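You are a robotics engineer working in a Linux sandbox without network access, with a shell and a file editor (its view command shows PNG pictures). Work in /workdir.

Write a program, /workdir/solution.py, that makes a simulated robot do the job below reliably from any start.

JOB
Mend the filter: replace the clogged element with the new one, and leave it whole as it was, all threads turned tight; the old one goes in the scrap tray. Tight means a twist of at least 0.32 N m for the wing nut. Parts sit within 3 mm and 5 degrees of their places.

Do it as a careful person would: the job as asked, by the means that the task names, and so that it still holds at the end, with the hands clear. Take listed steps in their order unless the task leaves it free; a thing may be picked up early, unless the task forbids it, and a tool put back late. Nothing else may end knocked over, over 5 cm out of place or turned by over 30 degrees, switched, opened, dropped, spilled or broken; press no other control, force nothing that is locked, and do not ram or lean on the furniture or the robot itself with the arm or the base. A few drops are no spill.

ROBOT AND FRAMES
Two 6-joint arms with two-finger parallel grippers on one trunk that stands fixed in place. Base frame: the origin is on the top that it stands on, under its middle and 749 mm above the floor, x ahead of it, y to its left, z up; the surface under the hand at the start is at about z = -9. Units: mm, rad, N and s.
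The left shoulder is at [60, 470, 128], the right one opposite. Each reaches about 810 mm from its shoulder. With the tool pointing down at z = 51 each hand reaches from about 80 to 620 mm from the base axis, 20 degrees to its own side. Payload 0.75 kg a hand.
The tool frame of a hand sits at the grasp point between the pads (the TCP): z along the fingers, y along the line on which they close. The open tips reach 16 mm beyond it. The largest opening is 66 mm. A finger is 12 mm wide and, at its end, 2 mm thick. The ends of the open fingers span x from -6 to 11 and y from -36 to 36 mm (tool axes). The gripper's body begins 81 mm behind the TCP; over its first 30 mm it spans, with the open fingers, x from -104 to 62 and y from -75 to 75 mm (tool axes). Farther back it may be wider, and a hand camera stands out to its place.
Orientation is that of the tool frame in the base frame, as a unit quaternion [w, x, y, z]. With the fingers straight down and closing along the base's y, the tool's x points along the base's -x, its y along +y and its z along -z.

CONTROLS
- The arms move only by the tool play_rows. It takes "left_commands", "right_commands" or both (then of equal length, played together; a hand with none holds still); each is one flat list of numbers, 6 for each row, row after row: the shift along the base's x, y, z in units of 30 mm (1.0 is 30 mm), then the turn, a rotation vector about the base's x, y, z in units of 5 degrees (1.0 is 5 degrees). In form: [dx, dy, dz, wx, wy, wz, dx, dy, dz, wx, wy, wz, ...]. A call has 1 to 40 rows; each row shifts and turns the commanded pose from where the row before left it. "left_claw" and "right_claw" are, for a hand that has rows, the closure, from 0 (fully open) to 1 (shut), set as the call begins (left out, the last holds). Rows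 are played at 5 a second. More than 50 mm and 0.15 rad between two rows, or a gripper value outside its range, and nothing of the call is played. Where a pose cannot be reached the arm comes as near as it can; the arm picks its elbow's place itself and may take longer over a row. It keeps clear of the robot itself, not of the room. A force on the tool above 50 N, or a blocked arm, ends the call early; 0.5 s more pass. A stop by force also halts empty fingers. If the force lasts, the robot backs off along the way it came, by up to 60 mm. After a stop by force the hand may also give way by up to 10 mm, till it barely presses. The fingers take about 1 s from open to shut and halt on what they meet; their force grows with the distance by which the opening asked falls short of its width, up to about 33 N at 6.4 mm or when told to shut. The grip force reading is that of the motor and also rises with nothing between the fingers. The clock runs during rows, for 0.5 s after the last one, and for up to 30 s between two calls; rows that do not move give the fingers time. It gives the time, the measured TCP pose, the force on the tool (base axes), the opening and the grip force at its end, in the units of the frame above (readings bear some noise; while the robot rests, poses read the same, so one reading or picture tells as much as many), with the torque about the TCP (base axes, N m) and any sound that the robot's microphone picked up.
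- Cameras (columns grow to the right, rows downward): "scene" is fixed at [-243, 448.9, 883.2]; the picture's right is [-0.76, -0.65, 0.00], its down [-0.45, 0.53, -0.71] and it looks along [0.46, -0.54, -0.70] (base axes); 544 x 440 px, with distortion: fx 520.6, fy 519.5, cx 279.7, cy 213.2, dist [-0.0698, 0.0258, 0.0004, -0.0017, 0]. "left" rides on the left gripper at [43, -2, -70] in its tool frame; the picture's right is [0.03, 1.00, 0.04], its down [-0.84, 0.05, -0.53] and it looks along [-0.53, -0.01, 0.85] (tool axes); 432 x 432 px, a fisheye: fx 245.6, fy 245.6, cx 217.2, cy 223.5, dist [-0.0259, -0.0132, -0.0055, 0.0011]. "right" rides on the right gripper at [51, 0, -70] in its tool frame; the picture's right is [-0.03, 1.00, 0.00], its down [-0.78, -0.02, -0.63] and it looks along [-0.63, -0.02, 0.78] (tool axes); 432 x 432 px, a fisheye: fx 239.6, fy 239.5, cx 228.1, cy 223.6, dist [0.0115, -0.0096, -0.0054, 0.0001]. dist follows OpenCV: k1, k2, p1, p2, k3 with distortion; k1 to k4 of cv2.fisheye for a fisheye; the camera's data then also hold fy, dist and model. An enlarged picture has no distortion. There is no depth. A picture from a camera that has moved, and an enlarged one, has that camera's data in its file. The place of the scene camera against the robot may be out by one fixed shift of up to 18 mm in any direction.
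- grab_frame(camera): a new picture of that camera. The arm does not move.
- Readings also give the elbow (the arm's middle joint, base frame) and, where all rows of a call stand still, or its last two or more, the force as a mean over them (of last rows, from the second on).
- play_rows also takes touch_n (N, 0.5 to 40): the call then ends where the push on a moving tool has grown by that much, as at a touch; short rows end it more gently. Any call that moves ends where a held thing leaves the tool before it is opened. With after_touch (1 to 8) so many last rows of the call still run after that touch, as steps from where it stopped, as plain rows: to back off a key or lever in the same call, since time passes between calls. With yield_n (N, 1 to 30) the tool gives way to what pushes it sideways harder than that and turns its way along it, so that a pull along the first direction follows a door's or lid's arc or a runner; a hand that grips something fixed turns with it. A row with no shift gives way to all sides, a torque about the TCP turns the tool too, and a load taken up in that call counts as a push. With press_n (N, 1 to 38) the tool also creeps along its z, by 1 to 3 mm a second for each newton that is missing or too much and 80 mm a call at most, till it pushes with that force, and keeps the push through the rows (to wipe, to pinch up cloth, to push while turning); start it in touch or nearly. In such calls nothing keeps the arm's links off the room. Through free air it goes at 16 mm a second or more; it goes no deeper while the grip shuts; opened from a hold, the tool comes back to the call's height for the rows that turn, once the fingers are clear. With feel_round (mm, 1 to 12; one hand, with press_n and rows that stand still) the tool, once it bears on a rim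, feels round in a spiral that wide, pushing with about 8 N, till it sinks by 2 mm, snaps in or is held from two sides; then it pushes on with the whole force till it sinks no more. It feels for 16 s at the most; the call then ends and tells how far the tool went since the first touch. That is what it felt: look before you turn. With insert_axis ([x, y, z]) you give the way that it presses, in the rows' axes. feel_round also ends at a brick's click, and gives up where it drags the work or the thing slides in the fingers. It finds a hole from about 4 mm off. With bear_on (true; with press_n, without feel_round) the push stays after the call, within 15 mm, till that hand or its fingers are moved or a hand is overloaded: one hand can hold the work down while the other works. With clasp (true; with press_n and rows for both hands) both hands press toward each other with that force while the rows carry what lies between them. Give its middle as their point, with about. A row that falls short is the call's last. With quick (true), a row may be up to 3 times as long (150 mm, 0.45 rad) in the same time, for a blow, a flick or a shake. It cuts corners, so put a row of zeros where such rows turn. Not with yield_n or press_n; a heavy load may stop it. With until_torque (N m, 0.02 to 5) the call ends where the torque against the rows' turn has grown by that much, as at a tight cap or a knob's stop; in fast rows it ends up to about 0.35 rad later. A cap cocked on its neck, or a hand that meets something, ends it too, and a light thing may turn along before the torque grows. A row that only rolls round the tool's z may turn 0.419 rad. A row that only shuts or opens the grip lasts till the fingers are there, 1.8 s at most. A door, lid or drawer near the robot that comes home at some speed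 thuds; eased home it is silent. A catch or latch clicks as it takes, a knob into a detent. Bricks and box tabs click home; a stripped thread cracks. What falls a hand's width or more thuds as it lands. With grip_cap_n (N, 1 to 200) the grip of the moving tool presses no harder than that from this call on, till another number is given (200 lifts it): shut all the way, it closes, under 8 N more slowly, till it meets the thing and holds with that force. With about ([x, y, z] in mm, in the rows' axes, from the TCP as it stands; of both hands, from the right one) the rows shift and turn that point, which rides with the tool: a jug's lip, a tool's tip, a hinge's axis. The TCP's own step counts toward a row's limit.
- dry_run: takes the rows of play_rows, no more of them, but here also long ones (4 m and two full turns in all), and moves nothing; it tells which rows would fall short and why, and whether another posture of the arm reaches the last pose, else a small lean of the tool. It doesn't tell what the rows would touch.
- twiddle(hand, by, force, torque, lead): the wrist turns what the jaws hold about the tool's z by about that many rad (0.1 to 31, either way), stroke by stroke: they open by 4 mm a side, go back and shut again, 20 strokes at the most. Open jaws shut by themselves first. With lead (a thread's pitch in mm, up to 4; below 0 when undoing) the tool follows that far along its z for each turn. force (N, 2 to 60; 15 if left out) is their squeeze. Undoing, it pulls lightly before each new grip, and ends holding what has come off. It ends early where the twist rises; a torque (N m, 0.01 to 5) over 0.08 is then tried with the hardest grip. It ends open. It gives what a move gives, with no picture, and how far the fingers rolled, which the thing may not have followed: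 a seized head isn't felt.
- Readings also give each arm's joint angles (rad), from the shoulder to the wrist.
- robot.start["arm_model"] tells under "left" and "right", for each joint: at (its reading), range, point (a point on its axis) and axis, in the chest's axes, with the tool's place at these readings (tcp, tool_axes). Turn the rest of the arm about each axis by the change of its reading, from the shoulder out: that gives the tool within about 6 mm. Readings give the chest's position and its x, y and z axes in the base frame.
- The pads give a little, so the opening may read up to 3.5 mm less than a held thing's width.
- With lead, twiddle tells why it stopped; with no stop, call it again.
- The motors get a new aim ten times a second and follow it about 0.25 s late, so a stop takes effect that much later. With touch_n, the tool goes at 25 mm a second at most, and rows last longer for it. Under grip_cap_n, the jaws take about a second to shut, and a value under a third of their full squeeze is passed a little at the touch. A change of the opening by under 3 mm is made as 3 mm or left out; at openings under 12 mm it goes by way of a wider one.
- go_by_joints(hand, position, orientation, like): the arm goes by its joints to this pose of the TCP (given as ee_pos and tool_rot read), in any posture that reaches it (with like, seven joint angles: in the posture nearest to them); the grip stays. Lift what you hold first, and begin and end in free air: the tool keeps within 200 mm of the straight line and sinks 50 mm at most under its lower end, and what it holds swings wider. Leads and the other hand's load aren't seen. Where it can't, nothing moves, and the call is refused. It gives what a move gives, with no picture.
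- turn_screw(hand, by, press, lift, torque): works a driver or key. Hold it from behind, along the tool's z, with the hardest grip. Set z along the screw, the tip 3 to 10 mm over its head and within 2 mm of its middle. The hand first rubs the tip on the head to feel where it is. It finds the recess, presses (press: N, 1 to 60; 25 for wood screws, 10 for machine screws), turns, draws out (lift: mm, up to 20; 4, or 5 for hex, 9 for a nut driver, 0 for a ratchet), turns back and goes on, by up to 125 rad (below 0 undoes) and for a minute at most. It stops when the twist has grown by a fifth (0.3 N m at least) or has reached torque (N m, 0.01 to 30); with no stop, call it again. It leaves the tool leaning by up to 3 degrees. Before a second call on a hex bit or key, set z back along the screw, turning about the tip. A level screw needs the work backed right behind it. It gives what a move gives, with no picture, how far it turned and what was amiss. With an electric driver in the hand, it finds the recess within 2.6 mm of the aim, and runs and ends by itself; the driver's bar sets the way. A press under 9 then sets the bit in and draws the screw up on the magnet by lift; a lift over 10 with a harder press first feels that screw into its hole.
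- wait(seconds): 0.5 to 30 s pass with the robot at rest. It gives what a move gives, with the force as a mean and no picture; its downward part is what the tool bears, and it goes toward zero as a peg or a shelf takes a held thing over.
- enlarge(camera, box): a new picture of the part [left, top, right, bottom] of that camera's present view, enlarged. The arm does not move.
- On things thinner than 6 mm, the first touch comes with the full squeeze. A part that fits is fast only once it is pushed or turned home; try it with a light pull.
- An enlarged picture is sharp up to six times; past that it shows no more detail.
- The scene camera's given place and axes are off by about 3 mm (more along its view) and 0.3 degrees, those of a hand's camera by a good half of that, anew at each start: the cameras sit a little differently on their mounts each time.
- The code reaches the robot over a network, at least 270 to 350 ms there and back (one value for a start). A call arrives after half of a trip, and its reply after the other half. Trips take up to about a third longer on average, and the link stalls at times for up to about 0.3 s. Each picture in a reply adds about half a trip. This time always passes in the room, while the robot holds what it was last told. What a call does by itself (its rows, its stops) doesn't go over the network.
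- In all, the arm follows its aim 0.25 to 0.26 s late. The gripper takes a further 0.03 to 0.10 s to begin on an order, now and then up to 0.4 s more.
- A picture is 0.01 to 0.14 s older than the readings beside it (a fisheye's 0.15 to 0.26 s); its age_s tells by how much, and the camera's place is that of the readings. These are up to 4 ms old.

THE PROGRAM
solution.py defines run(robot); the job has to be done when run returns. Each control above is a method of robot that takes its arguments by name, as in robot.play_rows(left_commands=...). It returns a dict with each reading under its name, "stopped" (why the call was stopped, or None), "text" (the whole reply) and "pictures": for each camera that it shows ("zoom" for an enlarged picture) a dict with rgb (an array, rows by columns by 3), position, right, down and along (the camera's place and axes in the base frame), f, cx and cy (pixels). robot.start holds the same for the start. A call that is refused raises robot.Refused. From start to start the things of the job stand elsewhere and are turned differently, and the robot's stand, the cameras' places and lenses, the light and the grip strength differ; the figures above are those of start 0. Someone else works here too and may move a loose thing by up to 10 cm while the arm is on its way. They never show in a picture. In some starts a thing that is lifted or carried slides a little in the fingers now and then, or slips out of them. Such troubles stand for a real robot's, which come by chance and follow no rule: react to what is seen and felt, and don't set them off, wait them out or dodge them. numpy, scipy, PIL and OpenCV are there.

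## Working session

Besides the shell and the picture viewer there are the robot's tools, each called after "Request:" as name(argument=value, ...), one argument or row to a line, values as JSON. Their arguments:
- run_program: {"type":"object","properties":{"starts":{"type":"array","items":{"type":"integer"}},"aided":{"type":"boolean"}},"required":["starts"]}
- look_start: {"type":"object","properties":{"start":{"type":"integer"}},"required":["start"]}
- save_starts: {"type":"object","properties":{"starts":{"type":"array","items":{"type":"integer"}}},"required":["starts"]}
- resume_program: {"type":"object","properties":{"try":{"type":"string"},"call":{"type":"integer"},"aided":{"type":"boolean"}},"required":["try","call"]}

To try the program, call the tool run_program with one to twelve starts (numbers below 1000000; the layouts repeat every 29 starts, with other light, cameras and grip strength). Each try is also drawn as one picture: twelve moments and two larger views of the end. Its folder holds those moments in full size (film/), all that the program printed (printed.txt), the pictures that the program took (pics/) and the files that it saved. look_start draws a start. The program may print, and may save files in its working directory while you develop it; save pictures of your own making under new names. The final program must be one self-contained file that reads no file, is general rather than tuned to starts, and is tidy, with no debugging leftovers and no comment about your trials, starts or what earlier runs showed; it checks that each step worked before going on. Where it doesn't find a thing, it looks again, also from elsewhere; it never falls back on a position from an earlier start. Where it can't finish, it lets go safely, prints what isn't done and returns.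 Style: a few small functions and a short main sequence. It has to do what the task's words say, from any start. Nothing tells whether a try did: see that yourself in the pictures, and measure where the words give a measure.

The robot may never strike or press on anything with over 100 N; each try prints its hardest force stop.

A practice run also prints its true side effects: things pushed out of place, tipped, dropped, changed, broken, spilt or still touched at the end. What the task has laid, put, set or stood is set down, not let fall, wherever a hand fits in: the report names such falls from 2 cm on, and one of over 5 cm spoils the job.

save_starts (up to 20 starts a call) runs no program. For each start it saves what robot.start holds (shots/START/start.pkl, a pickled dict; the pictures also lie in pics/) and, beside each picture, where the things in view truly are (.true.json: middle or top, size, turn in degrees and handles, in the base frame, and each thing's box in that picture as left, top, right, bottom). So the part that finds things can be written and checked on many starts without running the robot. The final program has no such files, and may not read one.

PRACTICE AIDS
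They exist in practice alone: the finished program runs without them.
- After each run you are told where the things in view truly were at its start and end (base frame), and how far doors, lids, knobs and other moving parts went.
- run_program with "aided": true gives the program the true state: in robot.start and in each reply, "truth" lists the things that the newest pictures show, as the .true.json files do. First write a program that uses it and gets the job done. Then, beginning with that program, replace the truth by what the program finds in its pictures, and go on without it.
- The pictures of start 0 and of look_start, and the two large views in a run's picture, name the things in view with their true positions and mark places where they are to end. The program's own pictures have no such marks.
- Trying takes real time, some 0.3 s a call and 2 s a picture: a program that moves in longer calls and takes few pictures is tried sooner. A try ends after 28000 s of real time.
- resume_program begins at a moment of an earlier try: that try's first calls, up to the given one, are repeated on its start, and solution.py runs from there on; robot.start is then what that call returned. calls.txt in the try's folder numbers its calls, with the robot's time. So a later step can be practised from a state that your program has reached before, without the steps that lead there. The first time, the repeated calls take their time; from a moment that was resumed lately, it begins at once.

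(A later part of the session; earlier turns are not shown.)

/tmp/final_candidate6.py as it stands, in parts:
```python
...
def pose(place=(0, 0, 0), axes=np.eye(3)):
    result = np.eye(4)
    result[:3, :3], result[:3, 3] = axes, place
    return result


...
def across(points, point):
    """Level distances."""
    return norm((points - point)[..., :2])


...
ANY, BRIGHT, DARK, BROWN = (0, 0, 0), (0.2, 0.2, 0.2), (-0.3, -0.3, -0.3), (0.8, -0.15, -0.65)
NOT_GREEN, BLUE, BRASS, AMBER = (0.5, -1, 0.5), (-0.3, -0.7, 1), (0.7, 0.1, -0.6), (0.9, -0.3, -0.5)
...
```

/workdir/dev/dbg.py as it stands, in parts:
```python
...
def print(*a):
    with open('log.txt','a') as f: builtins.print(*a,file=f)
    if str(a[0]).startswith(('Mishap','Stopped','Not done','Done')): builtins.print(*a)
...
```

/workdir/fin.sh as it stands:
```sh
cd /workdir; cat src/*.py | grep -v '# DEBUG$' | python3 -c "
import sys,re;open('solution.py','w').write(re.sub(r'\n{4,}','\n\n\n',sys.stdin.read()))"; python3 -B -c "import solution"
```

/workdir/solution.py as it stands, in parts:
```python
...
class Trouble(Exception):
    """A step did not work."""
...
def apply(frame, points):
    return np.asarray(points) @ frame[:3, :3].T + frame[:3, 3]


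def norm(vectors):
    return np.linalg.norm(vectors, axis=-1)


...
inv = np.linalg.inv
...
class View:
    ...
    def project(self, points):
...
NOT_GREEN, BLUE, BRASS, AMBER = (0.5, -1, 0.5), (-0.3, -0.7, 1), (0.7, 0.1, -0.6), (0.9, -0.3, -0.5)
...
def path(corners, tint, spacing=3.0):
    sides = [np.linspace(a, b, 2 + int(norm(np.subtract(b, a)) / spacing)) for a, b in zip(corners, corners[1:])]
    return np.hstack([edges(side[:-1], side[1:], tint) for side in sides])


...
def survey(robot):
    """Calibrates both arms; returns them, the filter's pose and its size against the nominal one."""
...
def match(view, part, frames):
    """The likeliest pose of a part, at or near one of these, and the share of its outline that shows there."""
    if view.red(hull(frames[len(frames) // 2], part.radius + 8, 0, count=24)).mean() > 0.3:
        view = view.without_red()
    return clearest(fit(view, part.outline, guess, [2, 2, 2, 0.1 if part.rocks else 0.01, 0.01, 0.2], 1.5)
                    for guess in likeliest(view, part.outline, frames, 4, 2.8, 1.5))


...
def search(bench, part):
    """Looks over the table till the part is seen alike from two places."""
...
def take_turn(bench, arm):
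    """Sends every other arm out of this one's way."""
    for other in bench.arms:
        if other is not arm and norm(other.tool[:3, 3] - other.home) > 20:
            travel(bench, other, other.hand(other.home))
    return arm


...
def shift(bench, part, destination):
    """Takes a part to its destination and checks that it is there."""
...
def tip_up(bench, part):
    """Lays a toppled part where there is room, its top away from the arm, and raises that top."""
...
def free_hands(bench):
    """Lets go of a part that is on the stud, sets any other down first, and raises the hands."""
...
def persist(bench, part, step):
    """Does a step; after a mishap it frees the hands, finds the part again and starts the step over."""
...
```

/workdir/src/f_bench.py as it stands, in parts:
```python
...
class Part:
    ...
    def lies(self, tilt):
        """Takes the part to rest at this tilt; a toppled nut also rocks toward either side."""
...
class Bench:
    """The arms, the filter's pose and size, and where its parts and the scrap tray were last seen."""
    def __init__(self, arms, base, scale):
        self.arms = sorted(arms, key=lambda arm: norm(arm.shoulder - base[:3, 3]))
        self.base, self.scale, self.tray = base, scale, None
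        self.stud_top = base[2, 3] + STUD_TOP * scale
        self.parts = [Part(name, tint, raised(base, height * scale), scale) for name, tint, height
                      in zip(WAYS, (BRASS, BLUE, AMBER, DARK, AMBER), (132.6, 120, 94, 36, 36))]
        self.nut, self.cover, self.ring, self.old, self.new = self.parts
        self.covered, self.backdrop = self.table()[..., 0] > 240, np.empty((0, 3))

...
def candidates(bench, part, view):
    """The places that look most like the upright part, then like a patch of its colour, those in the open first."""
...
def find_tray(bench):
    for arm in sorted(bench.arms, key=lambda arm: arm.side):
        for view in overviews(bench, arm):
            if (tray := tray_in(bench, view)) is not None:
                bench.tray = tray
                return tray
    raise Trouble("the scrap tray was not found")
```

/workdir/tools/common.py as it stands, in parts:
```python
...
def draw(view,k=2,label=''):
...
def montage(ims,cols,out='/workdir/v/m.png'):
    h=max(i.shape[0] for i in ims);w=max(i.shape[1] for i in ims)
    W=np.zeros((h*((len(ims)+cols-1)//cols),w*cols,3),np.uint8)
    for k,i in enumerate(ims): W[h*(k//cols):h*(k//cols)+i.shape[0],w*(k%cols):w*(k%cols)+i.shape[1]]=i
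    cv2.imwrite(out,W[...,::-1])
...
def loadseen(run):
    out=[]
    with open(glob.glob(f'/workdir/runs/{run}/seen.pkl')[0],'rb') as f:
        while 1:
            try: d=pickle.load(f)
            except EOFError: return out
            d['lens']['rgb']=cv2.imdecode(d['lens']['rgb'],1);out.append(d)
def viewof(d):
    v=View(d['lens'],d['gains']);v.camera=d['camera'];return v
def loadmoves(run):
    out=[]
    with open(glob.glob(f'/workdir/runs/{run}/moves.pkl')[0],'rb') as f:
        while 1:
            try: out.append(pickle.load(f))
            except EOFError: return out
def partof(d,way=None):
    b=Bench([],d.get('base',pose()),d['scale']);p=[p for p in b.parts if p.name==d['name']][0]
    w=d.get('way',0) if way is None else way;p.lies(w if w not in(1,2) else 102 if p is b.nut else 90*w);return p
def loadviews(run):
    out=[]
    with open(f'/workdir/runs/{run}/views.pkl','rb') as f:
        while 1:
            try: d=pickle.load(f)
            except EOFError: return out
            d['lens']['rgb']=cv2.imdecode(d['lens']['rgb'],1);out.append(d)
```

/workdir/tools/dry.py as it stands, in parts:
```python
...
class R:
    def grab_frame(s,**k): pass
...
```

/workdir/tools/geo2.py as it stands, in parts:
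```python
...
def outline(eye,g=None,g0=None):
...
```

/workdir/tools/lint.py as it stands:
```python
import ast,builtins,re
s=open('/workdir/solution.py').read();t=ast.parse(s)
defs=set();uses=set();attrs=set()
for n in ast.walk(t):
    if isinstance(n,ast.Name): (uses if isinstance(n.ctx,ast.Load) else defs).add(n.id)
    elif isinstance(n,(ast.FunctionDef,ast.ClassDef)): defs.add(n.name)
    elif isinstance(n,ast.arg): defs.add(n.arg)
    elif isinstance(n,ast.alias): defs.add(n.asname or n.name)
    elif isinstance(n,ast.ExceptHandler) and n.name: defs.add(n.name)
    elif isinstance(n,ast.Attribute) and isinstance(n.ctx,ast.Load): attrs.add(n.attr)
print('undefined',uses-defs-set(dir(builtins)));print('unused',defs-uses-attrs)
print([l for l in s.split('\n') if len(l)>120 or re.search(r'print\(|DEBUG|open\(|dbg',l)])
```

Request:
run_program(
  starts=[14,24,1,7,27,3,12,22],
  aided=true,
)

```text
start 14: the program ran to its end; ended at 2060 s after 679 calls; force stops 0; side effects: none; picture: runs/055_start14/film.png
truly, at the start (base frame, mm): new element middle [244.0, -76.0, 17.0], turned 110.0 degrees; sight ring middle [189.0, 35.0, 90.0], turned -88.0 degrees; filter cover middle [189.0, 35.0, 108.0], turned -88.0 degrees; wing nut middle [189.0, 35.0, 128.0], turned -121.0 degrees; clogged element middle [189.0, 35.0, 51.0], turned -88.0 degrees; scrap tray top [203.0, 288.0, -5.0], turned -91.0 degrees; leaflet middle [464.0, 159.0, 113.0], turned -73.0 degrees; diesel filter box middle [569.0, 554.0, 22.0], turned -51.0 degrees; scrap tray middle [203.0, 288.0, 8.0], turned -91.0 degrees; diesel filter box middle [546.0, 721.0, 22.0], turned -119.0 degrees
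truly, at the end (base frame, mm): new element middle [244.0, -76.0, 17.0], turned 110.0 degrees; sight ring middle [189.0, 35.0, 90.0], turned -88.0 degrees; filter cover middle [189.0, 35.0, 108.0], turned -88.0 degrees; wing nut middle [144.0, 94.0, 6.0], turned -173.0 degrees; clogged element middle [189.0, 35.0, 51.0], turned -88.0 degrees; scrap tray top [203.0, 288.0, -5.0], turned -91.0 degrees; scrap tray middle [203.0, 288.0, 8.0], turned -91.0 degrees; leaflet middle [464.0, 159.0, 113.0], turned -73.0 degrees; test oil bottle middle [533.0, -564.0, 98.0], turned -86.0 degrees
Mishap: the wing nut was not found
Mishap: the wing nut was not found
Stopped 1 the wing nut could not be handled

start 24: the program ran to its end; ended at 2515 s after 1075 calls; force stops 0; side effects: us element old was dropped, not set down; us filter bowl was dropped, not set down; picture: runs/055_start24/film.png
truly, at the start (base frame, mm): new element middle [138.0, -176.0, 22.0], turned 126.0 degrees; sight ring middle [265.0, 16.0, 103.0], turned -88.0 degrees; filter cover middle [265.0, 16.0, 124.0], turned -88.0 degrees; wing nut middle [265.0, 16.0, 144.0], turned -88.0 degrees; clogged element middle [265.0, 16.0, 59.0], turned -88.0 degrees; scrap tray top [390.0, 350.0, -4.0], turned -68.0 degrees; scrap tray middle [390.0, 350.0, 9.0], turned -68.0 degrees; leaflet middle [465.0, -8.0, 116.0], turned -84.0 degrees
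truly, at the end (base frame, mm): new element middle [138.0, -176.0, 22.0], turned 126.0 degrees; sight ring middle [235.0, 164.0, 5.0], turned -84.0 degrees; filter cover middle [175.0, 116.0, -1.0], turned -96.0 degrees; wing nut middle [212.0, 56.0, 13.0], turned 25.0 degrees; clogged element middle [662.0, 314.0, 22.0], turned 11.0 degrees; scrap tray top [379.0, 386.0, -4.0], turned -51.0 degrees; scrap tray middle [379.0, 386.0, 9.0], turned -51.0 degrees
Mishap: the old element was not found
Mishap: the old element was not found
Stopped 4 the old element could not be handled

start 1: the program ran to its end; ended at 2017 s after 878 calls; force stops 0; side effects: us element old was dropped, not set down; us filter bowl was dropped, not set down; picture: runs/055_start1/film.png
truly, at the start (base frame, mm): new element middle [421.0, -239.0, 27.0], turned -70.0 degrees; sight ring middle [333.0, -55.0, 107.0], turned -87.0 degrees; filter cover middle [333.0, -55.0, 128.0], turned -87.0 degrees; wing nut middle [333.0, -55.0, 150.0], turned 118.0 degrees; clogged element middle [333.0, -55.0, 64.0], turned -87.0 degrees; scrap tray top [200.0, 102.0, 1.0], turned -61.0 degrees; scrap tray middle [200.0, 102.0, 14.0], turned -61.0 degrees; leaflet middle [613.0, 57.0, 136.0], turned -73.0 degrees
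truly, at the end (base frame, mm): new element middle [421.0, -239.0, 27.0], turned -70.0 degrees; sight ring middle [318.0, -195.0, 11.0], turned -95.0 degrees; filter cover middle [212.0, -192.0, 5.0], turned -154.0 degrees; wing nut middle [129.0, -150.0, 10.0], turned -70.0 degrees; clogged element middle [254.0, -2.0, 32.0], turned -116.0 degrees; scrap tray top [196.0, 108.0, 1.0], turned -60.0 degrees; scrap tray middle [196.0, 108.0, 14.0], turned -60.0 degrees
Mishap: stopped in row 10 (right hand): the held thing left the tool; the commanded pose is now the measured one
Mishap: the old element was not found
Mishap: the old element was not found
Stopped 4 the old element could not be handled

start 7: the program ran to its end; ended at 1906 s after 690 calls; force stops 0; side effects: us filter nut was dropped, not set down; picture: runs/055_start7/film.png
truly, at the start (base frame, mm): new element middle [152.0, -165.0, 25.0], turned -155.0 degrees; sight ring middle [126.0, -19.0, 103.0], turned -92.0 degrees; filter cover middle [126.0, -19.0, 123.0], turned -92.0 degrees; wing nut middle [126.0, -19.0, 144.0], turned 69.0 degrees; clogged element middle [126.0, -19.0, 61.0], turned -92.0 degrees; scrap tray top [6.0, 170.0, 0.0], turned -121.0 degrees; leaflet middle [414.0, -88.0, 125.0], turned -91.0 degrees; scrap tray middle [6.0, 170.0, 14.0], turned -121.0 degrees
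truly, at the end (base frame, mm): new element middle [163.0, -191.0, 25.0], turned -141.0 degrees; sight ring middle [125.0, -20.0, 103.0], turned -91.0 degrees; filter cover middle [125.0, -19.0, 123.0], turned -72.0 degrees; wing nut middle [150.0, -111.0, 4.0], turned 68.0 degrees; clogged element middle [126.0, -19.0, 61.0], turned -92.0 degrees; scrap tray top [6.0, 170.0, 0.0], turned -121.0 degrees; leaflet middle [414.0, -88.0, 125.0], turned -91.0 degrees; diesel filter box middle [489.0, 483.0, 31.0], turned -84.0 degrees; scrap tray middle [6.0, 170.0, 14.0], turned -121.0 degrees; test oil bottle middle [503.0, -633.0, 101.0], turned -73.0 degrees
Mishap: the right hand came down on something
Mishap: the right hand came down on something
Mishap: the fingers did not get round the wing nut
Mishap: the wing nut is not where it was expected
Mishap: the wing nut is not where it was expected
Stopped 1 the wing nut could not be handled

start 27: the program ran to its end; ended at 2267 s after 1035 calls; force stops 0; side effects: us filter bowl on the floor; us filter cover was dropped, not set down; picture: runs/055_start27/film.png
truly, at the start (base frame, mm): new element middle [270.0, -130.0, 29.0], turned 159.0 degrees; sight ring middle [278.0, 27.0, 108.0], turned -87.0 degrees; filter cover middle [278.0, 27.0, 129.0], turned -87.0 degrees; wing nut middle [278.0, 27.0, 150.0], turned -2.0 degrees; clogged element middle [278.0, 27.0, 66.0], turned -87.0 degrees; scrap tray top [317.0, 260.0, 3.0], turned -71.0 degrees; scrap tray middle [317.0, 260.0, 16.0], turned -71.0 degrees; leaflet middle [558.0, 182.0, 124.0], turned -96.0 degrees
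truly, at the end (base frame, mm): new element middle [270.0, -130.0, 29.0], turned 159.0 degrees; filter cover middle [124.0, 95.0, 7.0], turned 104.0 degrees; wing nut middle [200.0, 128.0, 7.0], turned 163.0 degrees; clogged element middle [278.0, 27.0, 66.0], turned -87.0 degrees; scrap tray top [317.0, 260.0, 3.0], turned -71.0 degrees; scrap tray middle [317.0, 260.0, 16.0], turned -71.0 degrees; leaflet middle [558.0, 182.0, 124.0], turned -96.0 degrees
Mishap: the sight ring was not found
Mishap: the sight ring was not found
Stopped 3 the sight ring could not be handled

start 3: the program ran to its end; ended at 2822 s after 1355 calls; force stops 0; side effects: none; picture: runs/055_start3/film.png
truly, at the start (base frame, mm): new element middle [210.0, -313.0, 23.0], turned 144.0 degrees; sight ring middle [210.0, -156.0, 103.0], turned -92.0 degrees; filter cover middle [210.0, -156.0, 123.0], turned -92.0 degrees; wing nut middle [210.0, -156.0, 144.0], turned -154.0 degrees; clogged element middle [210.0, -156.0, 60.0], turned -92.0 degrees; scrap tray top [80.0, 187.0, -2.0], turned -110.0 degrees; leaflet middle [463.0, -226.0, 126.0], turned -91.0 degrees; diesel filter box middle [556.0, 482.0, 30.0], turned -108.0 degrees; diesel filter box middle [575.0, 381.0, 30.0], turned -149.0 degrees
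truly, at the end (base frame, mm): new element middle [211.0, -155.0, 60.0], turned 53.0 degrees; sight ring middle [211.0, -155.0, 103.0], turned -171.0 degrees; filter cover middle [210.0, -156.0, 123.0], turned -63.0 degrees; wing nut middle [210.0, -156.0, 150.0], turned -115.0 degrees; clogged element middle [78.0, 186.0, 27.0], turned -4.0 degrees; scrap tray top [80.0, 187.0, -2.0], turned -110.0 degrees; leaflet middle [463.0, -226.0, 126.0], turned -91.0 degrees; scrap tray middle [80.0, 187.0, 11.0], turned -110.0 degrees; diesel filter box middle [575.0, 381.0, 30.0], turned -149.0 degrees; diesel filter box middle [556.0, 482.0, 30.0], turned -108.0 degrees
Done

start 12: the program ran to its end; ended at 1581 s after 725 calls; force stops 0; side effects: us filter cover was dropped, not set down; picture: runs/055_start12/film.png
truly, at the start (base frame, mm): new element middle [311.0, -330.0, 25.0], turned -67.0 degrees; sight ring middle [277.0, -138.0, 108.0], turned -89.0 degrees; filter cover middle [277.0, -138.0, 129.0], turned -89.0 degrees; wing nut middle [277.0, -138.0, 153.0], turned 149.0 degrees; clogged element middle [277.0, -138.0, 63.0], turned -89.0 degrees; scrap tray top [283.0, 131.0, -2.0], turned -98.0 degrees; leaflet middle [501.0, -46.0, 125.0], turned -95.0 degrees; diesel filter box middle [622.0, 398.0, 31.0], turned -60.0 degrees
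truly, at the end (base frame, mm): new element middle [311.0, -330.0, 25.0], turned -67.0 degrees; sight ring middle [277.0, -138.0, 108.0], turned -89.0 degrees; filter cover middle [328.0, -345.0, 63.0], turned -125.0 degrees; wing nut middle [310.0, -274.0, 7.0], turned -76.0 degrees; clogged element middle [277.0, -138.0, 63.0], turned -89.0 degrees; scrap tray top [283.0, 131.0, -2.0], turned -98.0 degrees; scrap tray middle [283.0, 131.0, 11.0], turned -98.0 degrees
Mishap: the cover is not where it was expected
Mishap: the cover is not where it was expected
Mishap: the cover is not where it was expected
Mishap: the cover is not where it was expected
Mishap: the cover is not where it was expected
Stopped 2 the cover could not be handled

start 22: the program ran to its end; ended at 2125 s after 897 calls; force stops 0; side effects: us element old was dropped, not set down; us filter bowl was dropped, not set down; picture: runs/055_start22/film.png
truly, at the start (base frame, mm): new element middle [222.0, -291.0, 22.0], turned -98.0 degrees; sight ring middle [251.0, -5.0, 105.0], turned -88.0 degrees; filter cover middle [251.0, -5.0, 127.0], turned -88.0 degrees; wing nut middle [251.0, -5.0, 148.0], turned -100.0 degrees; clogged element middle [251.0, -5.0, 61.0], turned -88.0 degrees; scrap tray top [317.0, 303.0, -5.0], turned -58.0 degrees; leaflet middle [531.0, -93.0, 129.0], turned -91.0 degrees; scrap tray middle [317.0, 303.0, 8.0], turned -58.0 degrees
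truly, at the end (base frame, mm): new element middle [222.0, -291.0, 22.0], turned -98.0 degrees; sight ring middle [329.0, -352.0, 5.0], turned -140.0 degrees; filter cover middle [111.0, -112.0, -1.0], turned 152.0 degrees; wing nut middle [105.0, -165.0, 5.0], turned -129.0 degrees; clogged element middle [270.0, 116.0, 22.0], turned -74.0 degrees; scrap tray top [323.0, 316.0, -5.0], turned -55.0 degrees; scrap tray middle [323.0, 316.0, 8.0], turned -55.0 degrees
Mishap: the old element was not found
Mishap: the old element was not found
Stopped 4 the old element could not be handled
```

```bash
cd /workdir; sh fin.sh; python3 - <<'E'
import glob,ast,re
N={'wing nut':'wing nut','cover':'filter co','sight ring':'sight rin','old element':'clogged e','new element':'new eleme'}
for f in sorted(glob.glob('/workdir/runs/055*/log.txt')):
    out=[];b=None
    for l in open(f):
        if l.startswith('FOUND'): b=re.search(r' (\d+) \[',l)[1]
        m=re.match(r'TRUTH (\w+) (.*?) (\[.*)',l)
        if m:
            t=[x for x in ast.literal_eval(m[3]) if x[0]==N[m[2]]];t=t[0] if t else (0,'?','?')
            out.append('| %s%s t%s'%(m[2][:5],t[1],t[2]) if m[1]=='dropped' else 'seen %s true %s'%(b,t[2]) if m[1]=='found' else 'FAILED')
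    print(f.split('/')[-2],*out)
E
cat > tools/near.py <<'E'
"""near.py cols scale run:name:x:y:n ... shows the best-scoring logged looks near a place"""
from common import *
ims=[]
for a in sys.argv[3:]:
    run,name,x,y,n=a.split(':');S=loadseen(run)
    I=[i for i,d in enumerate(S) if d['name'].startswith(name) and norm(d['guess'][:2,3]-(float(x),float(y)))<55]
    print(run,*['%d:%d/%.2f/%.0f'%(i,S[i]['way'],S[i]['share'],norm(S[i]['guess'][:2,3]-(float(x),float(y)))) for i in I[:16]])
    for i in sorted(I,key=lambda i:-S[i]['share'])[:2*int(n):2]:
        d=S[i];v=viewof(d);fr=d['frame'];px=v.project(apply(fr,partof(d).outline(apply(inv(fr),v.camera[:3,3]))[0]));z=np.zeros(len(px))
        v.dbg=px,0*px,z,z+1,z;ims.append(draw(v,float(sys.argv[2]),f"{run[4:]} {i} {d['name']} {d['share']:.2f}"))
montage(ims,int(sys.argv[1]),'/tmp/m.png')
E
cd tools; python3 near.py 6 0.5 055_start1:old:254:-2:4 055_start22:old:270:116:4 055_start14:wing:144:94:2 055_start7:wing:150:-111:2
```

```text
055_start1 seen 0 true 0 | wing [129, -150, 10] t0 seen 0 true 0 | cover[212, -192, 5] t0 seen 0 true 0 | sight[318, -195, 11] t0 seen 0 true 0 | old e[254, -2, 32] t11 FAILED
055_start12 seen 0 true 0 | wing [310, -274, 7] t0 seen 0 true 0 | cover[328, -345, 63] t0 seen 90 true 0 seen 90 true 0 seen 90 true 0 seen 90 true 0 seen 90 true 0 FAILED
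055_start14 seen 0 true 0 | wing [144, 94, 6] t166 FAILED
055_start22 seen 0 true 0 | wing [129, -138, 5] t0 seen 0 true 0 | cover[111, -112, -1] t0 seen 0 true 0 | sight[329, -352, 5] t0 seen 0 true 0 | old e[270, 116, 22] t90 FAILED
055_start24 seen 0 true 0 | wing [212, 56, 13] t0 seen 0 true 0 | cover[175, 116, -1] t0 seen 0 true 0 | sight[235, 164, 5] t0 seen 0 true 0 | old e[662, 314, 22] t90 FAILED
055_start27 seen 0 true 0 | wing [198, 101, 12] t0 seen 0 true 0 | cover[124, 95, 7] t0 seen 0 true 0 | sight[-558, 551, -711] t90 FAILED
055_start3 seen 0 true 0 | wing [65, -184, 6] t0 seen 0 true 0 | cover[292, -452, 1] t0 seen 0 true 0 | sight[99, -234, 7] t0 seen 0 true 0 | old e[219, 118, 23] t90 seen 90 true 90 seen 0 true 0 | new e[343, -575, 23] t90 seen 90 true 90 seen 0 true 0 | sight[167, -329, 23] t90 seen 90 true 90 seen 0 true 0 | cover[268, -404, 1] t0 seen 0 true 0 | wing [81, -156, 1] t103 seen 102 true 103 seen 0 true 0
055_start7 seen 0 true 0 | wing [150, -115, 4] t98 seen 102 true 98 seen 102 true 96 seen 102 true 96 seen 50 true 96 seen 50 true 96 FAILED
055_start1 33:90/0.19/49 42:0/0.18/35 52:90/0.23/35 81:90/0.17/32 92:0/0.16/35 95:0/0.48/4 104:0/0.24/34 105:0/0.47/8 112:0/0.18/35 115:0/0.59/14 123:90/0.18/42 142:0/0.26/33 145:0/0.33/54 146:90/0.25/45 175:0/0.45/9 181:0/0.15/53
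055_start22 82:90/0.31/33 90:90/0.18/53 98:90/0.25/36 103:90/0.38/47 108:90/0.30/42 114:90/0.28/47 118:90/0.34/36 133:90/0.24/49 141:90/0.40/37 144:90/0.49/39 152:90/0.22/33 154:90/0.24/49 200:90/0.24/44 210:90/0.29/47 212:90/0.23/46 213:90/0.30/36
055_start14 59:0/0.18/43 61:0/0.22/15 65:0/0.23/49 68:0/0.28/6 73:0/0.19/53 79:0/0.24/27 90:0/0.26/37 98:0/0.23/37 104:0/0.25/39 105:0/0.30/20 111:0/0.33/41 114:0/0.28/17 130:0/0.27/41 132:50/0.54/17 138:0/0.23/36 140:0/0.27/17
055_start7 17:0/0.28/28 21:0/0.28/44 23:0/0.27/45 27:0/0.26/55 28:0/0.32/31 29:0/0.18/46 35:0/0.28/45 38:0/0.28/55 47:0/0.35/48 53:0/0.23/36 57:0/0.34/31 62:102/0.59/16 69:102/0.75/6 70:102/0.59/2 71:102/0.71/2 73:0/0.26/35
```

View /tmp/m.png

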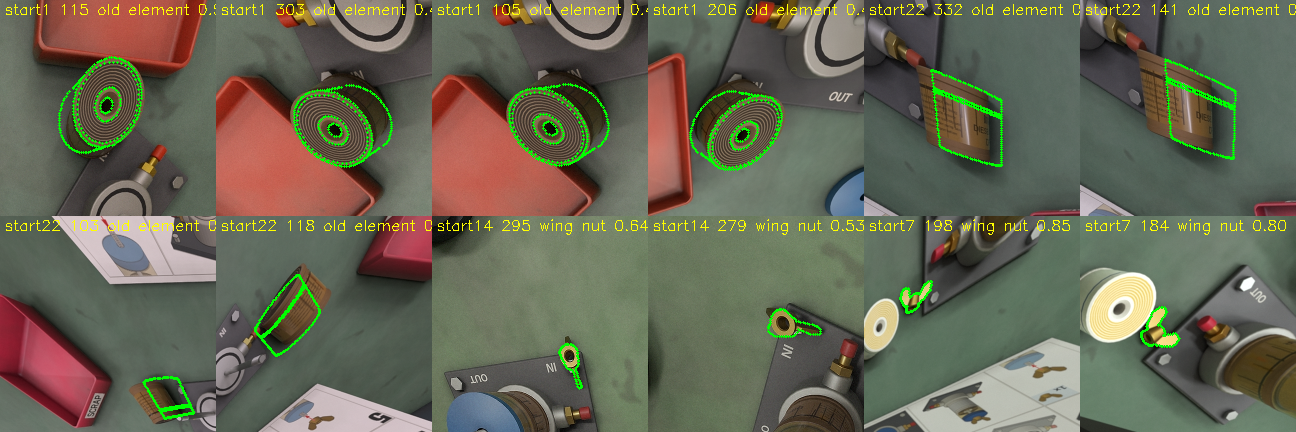

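```bash
cd /workdir/tools; python3 - <<'E'
from common import *
for run,xy,t0 in (('055_start22',(270,116),None),('055_start1',(254,-2),None),('055_start3',(219,118),1)):
    V=loadviews(run)
    if t0:
        t=[m['t'] for m in loadmoves(run) if 'cut' in m['names']];V=[d for d in V if d['t']>t[7]][:2] if len(t)>7 else []
    else: V=V[-20:]
    for name,tint in (('DARK',DARK),('BROWN',BROWN),('AMBER',AMBER)):
        out=[]
        for d in V:
            v=viewof(d)
            if across(np.r_[xy,0],v.camera[:3,3])>400: continue
            b=Bench([],d['base'],d['scale']);b.tray=pose((900,0,0));b.old.tint=tint
            out.append(min(norm(c[:2,3]-xy) for c in candidates(b,b.old,v)))
        print(run,name,np.round(out).astype(int))
E
```

```text
055_start22 DARK [ 37  48  31  42  36  35  37  39  49 201  91  91  44  47  36]
055_start22 BROWN [  1  21  17  12  21  16  22  16  21 154  11  11  17  16  17]
055_start22 AMBER [  1  24  21  12  24  16  19  10  16 187  11  11  17  16  17]
055_start1 DARK [ 54  11 109 211   8  35   4   8  42  92  92  66 322   9  32   9   5  42]
055_start1 BROWN [ 33  11  30 177   8  73   4   8  86  47  75  66 322   9  28   9   5  72]
055_start1 AMBER [ 33  11  25 217   8  73   4   8  86  47  75  66 322   9  28   9   5  72]
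055_start3 DARK []
055_start3 BROWN []
055_start3 AMBER []
```

```bash
cd /workdir; python3 - <<'E'
import sys;sys.path.insert(0,'tools');from ed import *
sub('src/f_bench.py','(BRASS, BLUE, AMBER, DARK, AMBER)','(BRASS, BLUE, AMBER, BROWN, AMBER)')
E
cat > dev/e16.py <<'E'

def tr(bench,part,tag):
    arm=bench.arms[0];T={}
    for c in ('scene','left','right'):
        for t in arm.robot.grab_frame(camera=c).get('truth',[]): T[t['name']]=t
    t=T.get(part.name,{});print('TRUTH',tag,part.name,t.get('centre'),t.get('tilt'))
_search=search
def search(bench,part):
    _search(bench,part);print('FOUND',part.name,part.tilt,part.frame[:3,3]);tr(bench,part,'found')
def once(f):
    todo=[1]
    def step(bench,part):
        if todo:
            f(bench,part);todo.pop();tr(bench,part,'staged');raise Trouble('TEST')
        shift(bench,part,aside)
    return step
def flip(bench,part):
    part.lies(180)
    while part.tilt: tip_up(bench,part)
def run(robot):
    b=Bench(*survey(robot));find_tray(b);into=partial(shift,destination=in_tray)
    try:
        for part,step in ((b.new,find_upright),(b.nut,partial(shift,destination=aside)),(b.nut,once(into)),(b.cover,partial(shift,destination=aside)),(b.ring,once(into)),(b.ring,once(flip)),(b.ring,partial(shift,destination=on_seat))):
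            persist(b,part,step)
        tr(b,b.ring,'end');print('Done')
    except Trouble as t: print('Stopped',t)
    free_hands(b);take_turn(b,None)
E
sh mk.sh; cat dev/e16.py >> solution.py; python3 -B -c "import solution"
```

```text
(no output)
```

Request:
run_program(
  starts=[14,27,1,20],
  aided=true,
)

```text
start 14: the program ran to its end; ended at 2070 s after 999 calls; force stops 0; side effects: none; picture: runs/056_start14/film.png
truly, at the start (base frame, mm): new element middle [244.0, -76.0, 17.0], turned 110.0 degrees; sight ring middle [189.0, 35.0, 90.0], turned -88.0 degrees; filter cover middle [189.0, 35.0, 108.0], turned -88.0 degrees; wing nut middle [189.0, 35.0, 128.0], turned -121.0 degrees; clogged element middle [189.0, 35.0, 51.0], turned -88.0 degrees; scrap tray top [203.0, 288.0, -5.0], turned -91.0 degrees; leaflet middle [464.0, 159.0, 113.0], turned -73.0 degrees; diesel filter box middle [569.0, 554.0, 22.0], turned -51.0 degrees; scrap tray middle [203.0, 288.0, 8.0], turned -91.0 degrees; diesel filter box middle [546.0, 721.0, 22.0], turned -119.0 degrees
truly, at the end (base frame, mm): new element middle [244.0, -76.0, 17.0], turned 110.0 degrees; sight ring middle [188.0, 34.0, 90.0], turned -67.0 degrees; wing nut middle [11.0, 188.0, 2.0], turned -100.0 degrees; clogged element middle [188.0, 35.0, 51.0], turned -88.0 degrees; scrap tray top [203.0, 288.0, -5.0], turned -91.0 degrees; scrap tray middle [203.0, 288.0, 8.0], turned -91.0 degrees; leaflet middle [464.0, 159.0, 113.0], turned -73.0 degrees; test oil bottle middle [533.0, -564.0, 98.0], turned -86.0 degrees
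Mishap: TEST
Mishap: TEST
Mishap: TEST
Done

start 27: the program ran to its end; ended at 2114 s after 1011 calls; force stops 0; side effects: none; picture: runs/056_start27/film.png
truly, at the start (base frame, mm): new element middle [270.0, -130.0, 29.0], turned 159.0 degrees; sight ring middle [278.0, 27.0, 108.0], turned -87.0 degrees; filter cover middle [278.0, 27.0, 129.0], turned -87.0 degrees; wing nut middle [278.0, 27.0, 150.0], turned -2.0 degrees; clogged element middle [278.0, 27.0, 66.0], turned -87.0 degrees; scrap tray top [317.0, 260.0, 3.0], turned -71.0 degrees; scrap tray middle [317.0, 260.0, 16.0], turned -71.0 degrees; leaflet middle [558.0, 182.0, 124.0], turned -96.0 degrees
truly, at the end (base frame, mm): new element middle [270.0, -130.0, 29.0], turned 159.0 degrees; sight ring middle [277.0, 26.0, 108.0], turned -101.0 degrees; filter cover middle [7.0, 189.0, 7.0], turned -124.0 degrees; wing nut middle [122.0, 177.0, 12.0], turned 103.0 degrees; clogged element middle [278.0, 27.0, 66.0], turned -87.0 degrees; scrap tray middle [317.0, 260.0, 16.0], turned -71.0 degrees; leaflet middle [558.0, 182.0, 124.0], turned -96.0 degrees
Mishap: the wing nut is not where it was expected
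Mishap: TEST
Mishap: TEST
Mishap: TEST
Done

start 1: the program ran to its end; ended at 1732 s after 864 calls; force stops 0; side effects: none; picture: runs/056_start1/film.png
truly, at the start (base frame, mm): new element middle [421.0, -239.0, 27.0], turned -70.0 degrees; sight ring middle [333.0, -55.0, 107.0], turned -87.0 degrees; filter cover middle [333.0, -55.0, 128.0], turned -87.0 degrees; wing nut middle [333.0, -55.0, 150.0], turned 118.0 degrees; clogged element middle [333.0, -55.0, 64.0], turned -87.0 degrees; scrap tray top [200.0, 102.0, 1.0], turned -61.0 degrees; scrap tray middle [200.0, 102.0, 14.0], turned -61.0 degrees; leaflet middle [613.0, 57.0, 136.0], turned -73.0 degrees
truly, at the end (base frame, mm): new element middle [421.0, -239.0, 27.0], turned -70.0 degrees; sight ring middle [332.0, -56.0, 107.0], turned -100.0 degrees; filter cover middle [305.0, -264.0, 5.0], turned -101.0 degrees; wing nut middle [153.0, -135.0, 10.0], turned -91.0 degrees; clogged element middle [333.0, -55.0, 64.0], turned -87.0 degrees; scrap tray top [209.0, 101.0, 1.0], turned -60.0 degrees; scrap tray middle [209.0, 101.0, 14.0], turned -60.0 degrees
Mishap: TEST
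Mishap: TEST
Mishap: TEST
Done

start 20: the program ran to its end; ended at 661 s after 322 calls; force stops 0; side effects: none; picture: runs/056_start20/film.png
truly, at the start (base frame, mm): new element middle [197.0, -210.0, 24.0], turned -122.0 degrees; sight ring middle [285.0, -118.0, 102.0], turned -95.0 degrees; filter cover middle [285.0, -118.0, 122.0], turned -95.0 degrees; wing nut middle [285.0, -118.0, 142.0], turned 108.0 degrees; clogged element middle [285.0, -118.0, 60.0], turned -95.0 degrees; scrap tray top [234.0, 207.0, 0.0], turned -99.0 degrees; scrap tray middle [234.0, 207.0, 14.0], turned -99.0 degrees; leaflet middle [534.0, -177.0, 138.0], turned -80.0 degrees
truly, at the end (base frame, mm): new element middle [197.0, -210.0, 24.0], turned -122.0 degrees; sight ring middle [285.0, -118.0, 102.0], turned -95.0 degrees; filter cover middle [285.0, -118.0, 122.0], turned -95.0 degrees; wing nut middle [323.0, -328.0, 8.0], turned 39.0 degrees; clogged element middle [285.0, -118.0, 60.0], turned -95.0 degrees; scrap tray top [234.0, 207.0, 0.0], turned -99.0 degrees; scrap tray middle [234.0, 207.0, 14.0], turned -99.0 degrees; leaflet middle [534.0, -177.0, 138.0], turned -80.0 degrees
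Mishap: no hand gets at the wing nut
Mishap: no hand gets at the wing nut
Mishap: no hand gets at the wing nut
Mishap: no hand gets at the wing nut
Mishap: no hand gets at the wing nut
Mishap: no hand gets at the wing nut
Mishap: no hand gets at the wing nut
Stopped the wing nut could not be handled
```

```bash
cd /workdir; sh fin.sh; for s in 14 27 1 20; do echo == $s; grep -E "^(FOUND|TRUTH|Mishap|Stopped)" runs/056_start$s/log.txt | grep -v "new element" | cut -c1-90 | tr '\n' ';'; echo; done
```

```text
== 14
TRUTH staged wing nut [199.0, 289.0, 6.0] 0;Mishap: TEST;FOUND wing nut 0 [195.6 288.1  -0.5];TRUTH found wing nut [199.0, 289.0, 6.0] 0;TRUTH staged sight ring [199.0, 289.0, 7.0] 0;Mishap: TEST;FOUND sight ring 0 [195.1 287.1 -10.1];TRUTH found sight ring [199.0, 289.0, 7.0] 0;TRUTH staged sight ring [320.0, 485.0, 3.0] 180;Mishap: TEST;FOUND sight ring 180 [314.1 484.   -7.6];TRUTH found sight ring [320.0, 485.0, 3.0] 180;FOUND sight ring 0 [314.6 484.2  -6.7];TRUTH found sight ring [320.0, 485.0, 3.0] 0;TRUTH end sight ring [188.0, 34.0, 90.0] 0;
== 27
Mishap: the wing nut is not where it was expected;FOUND wing nut 0 [139.7  90.5  -2.5];TRUTH found wing nut [139.0, 93.0, 12.0] 0;TRUTH staged wing nut [314.0, 261.0, 16.0] 0;Mishap: TEST;FOUND wing nut 0 [317.  259.5   1.7];TRUTH found wing nut [314.0, 261.0, 16.0] 0;TRUTH staged sight ring [315.0, 260.0, 17.0] 0;Mishap: TEST;FOUND sight ring 0 [319.  258.7   0.6];TRUTH found sight ring [315.0, 260.0, 17.0] 0;TRUTH staged sight ring [348.0, 454.0, 13.0] 180;Mishap: TEST;FOUND sight ring 180 [352.8 453.9  -1.5];TRUTH found sight ring [348.0, 454.0, 13.0] 180;FOUND sight ring 0 [348.3 453.8  -1.6];TRUTH found sight ring [344.0, 454.0, 13.0] 0;TRUTH end sight ring [277.0, 26.0, 108.0] 0;
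== 1
TRUTH staged wing nut [192.0, 110.0, 14.0] 0;Mishap: TEST;FOUND wing nut 0 [189.9 111.    5.5];TRUTH found wing nut [192.0, 110.0, 14.0] 0;TRUTH staged sight ring [203.0, 106.0, 15.0] 0;Mishap: TEST;FOUND sight ring 0 [201.3 104.3   1.8];TRUTH found sight ring [203.0, 106.0, 15.0] 0;TRUTH staged sight ring [339.0, -379.0, 11.0] 180;Mishap: TEST;FOUND sight ring 180 [ 338.5 -376.7    1.8];TRUTH found sight ring [339.0, -379.0, 11.0] 180;FOUND sight ring 0 [ 337.7 -377.     0.8];TRUTH found sight ring [338.0, -379.0, 11.0] 0;TRUTH end sight ring [332.0, -56.0, 107.0] 0;
== 20
Mishap: no hand gets at the wing nut;FOUND wing nut 0 [ 330.8 -327.9   -7.1];TRUTH found wing nut [323.0, -328.0, 8.0] 0;Mishap: no hand gets at the wing nut;FOUND wing nut 0 [ 330.2 -327.9   -7.5];TRUTH found wing nut [323.0, -328.0, 8.0] 0;Mishap: no hand gets at the wing nut;FOUND wing nut 0 [ 330.5 -328.7   -7.8];TRUTH found wing nut [323.0, -328.0, 8.0] 0;Mishap: no hand gets at the wing nut;FOUND wing nut 0 [ 330.7 -328.2   -7.2];TRUTH found wing nut [323.0, -328.0, 8.0] 0;Mishap: no hand gets at the wing nut;FOUND wing nut 0 [ 330.2 -328.2   -7.2];TRUTH found wing nut [323.0, -328.0, 8.0] 0;Mishap: no hand gets at the wing nut;FOUND wing nut 0 [ 330.6 -328.2   -8.3];TRUTH found wing nut [323.0, -328.0, 8.0] 0;Mishap: no hand gets at the wing nut;Stopped the wing nut could not be handled;
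```

```bash
cd /workdir; sh fin.sh; python3 tools/lint.py; awk 'length>120' solution.py; grep -n -i -E "debug|TEST|truth|open\(" solution.py; cp solution.py /tmp/final_candidate7.py; rm -rf /tmp/src057; cp -r src /tmp/src057; diff /tmp/final_candidate5.py solution.py | grep -c '^[<>]'
```

```text
undefined set()
unused {'__init__', 'run', '_'}
['            print(f"Mishap: {trouble}")', '        print(f"Stopped: {trouble}")', '    print("Not done: " + "; ".join(step[0] for step in to_do) if to_do else "Done")']
92
```

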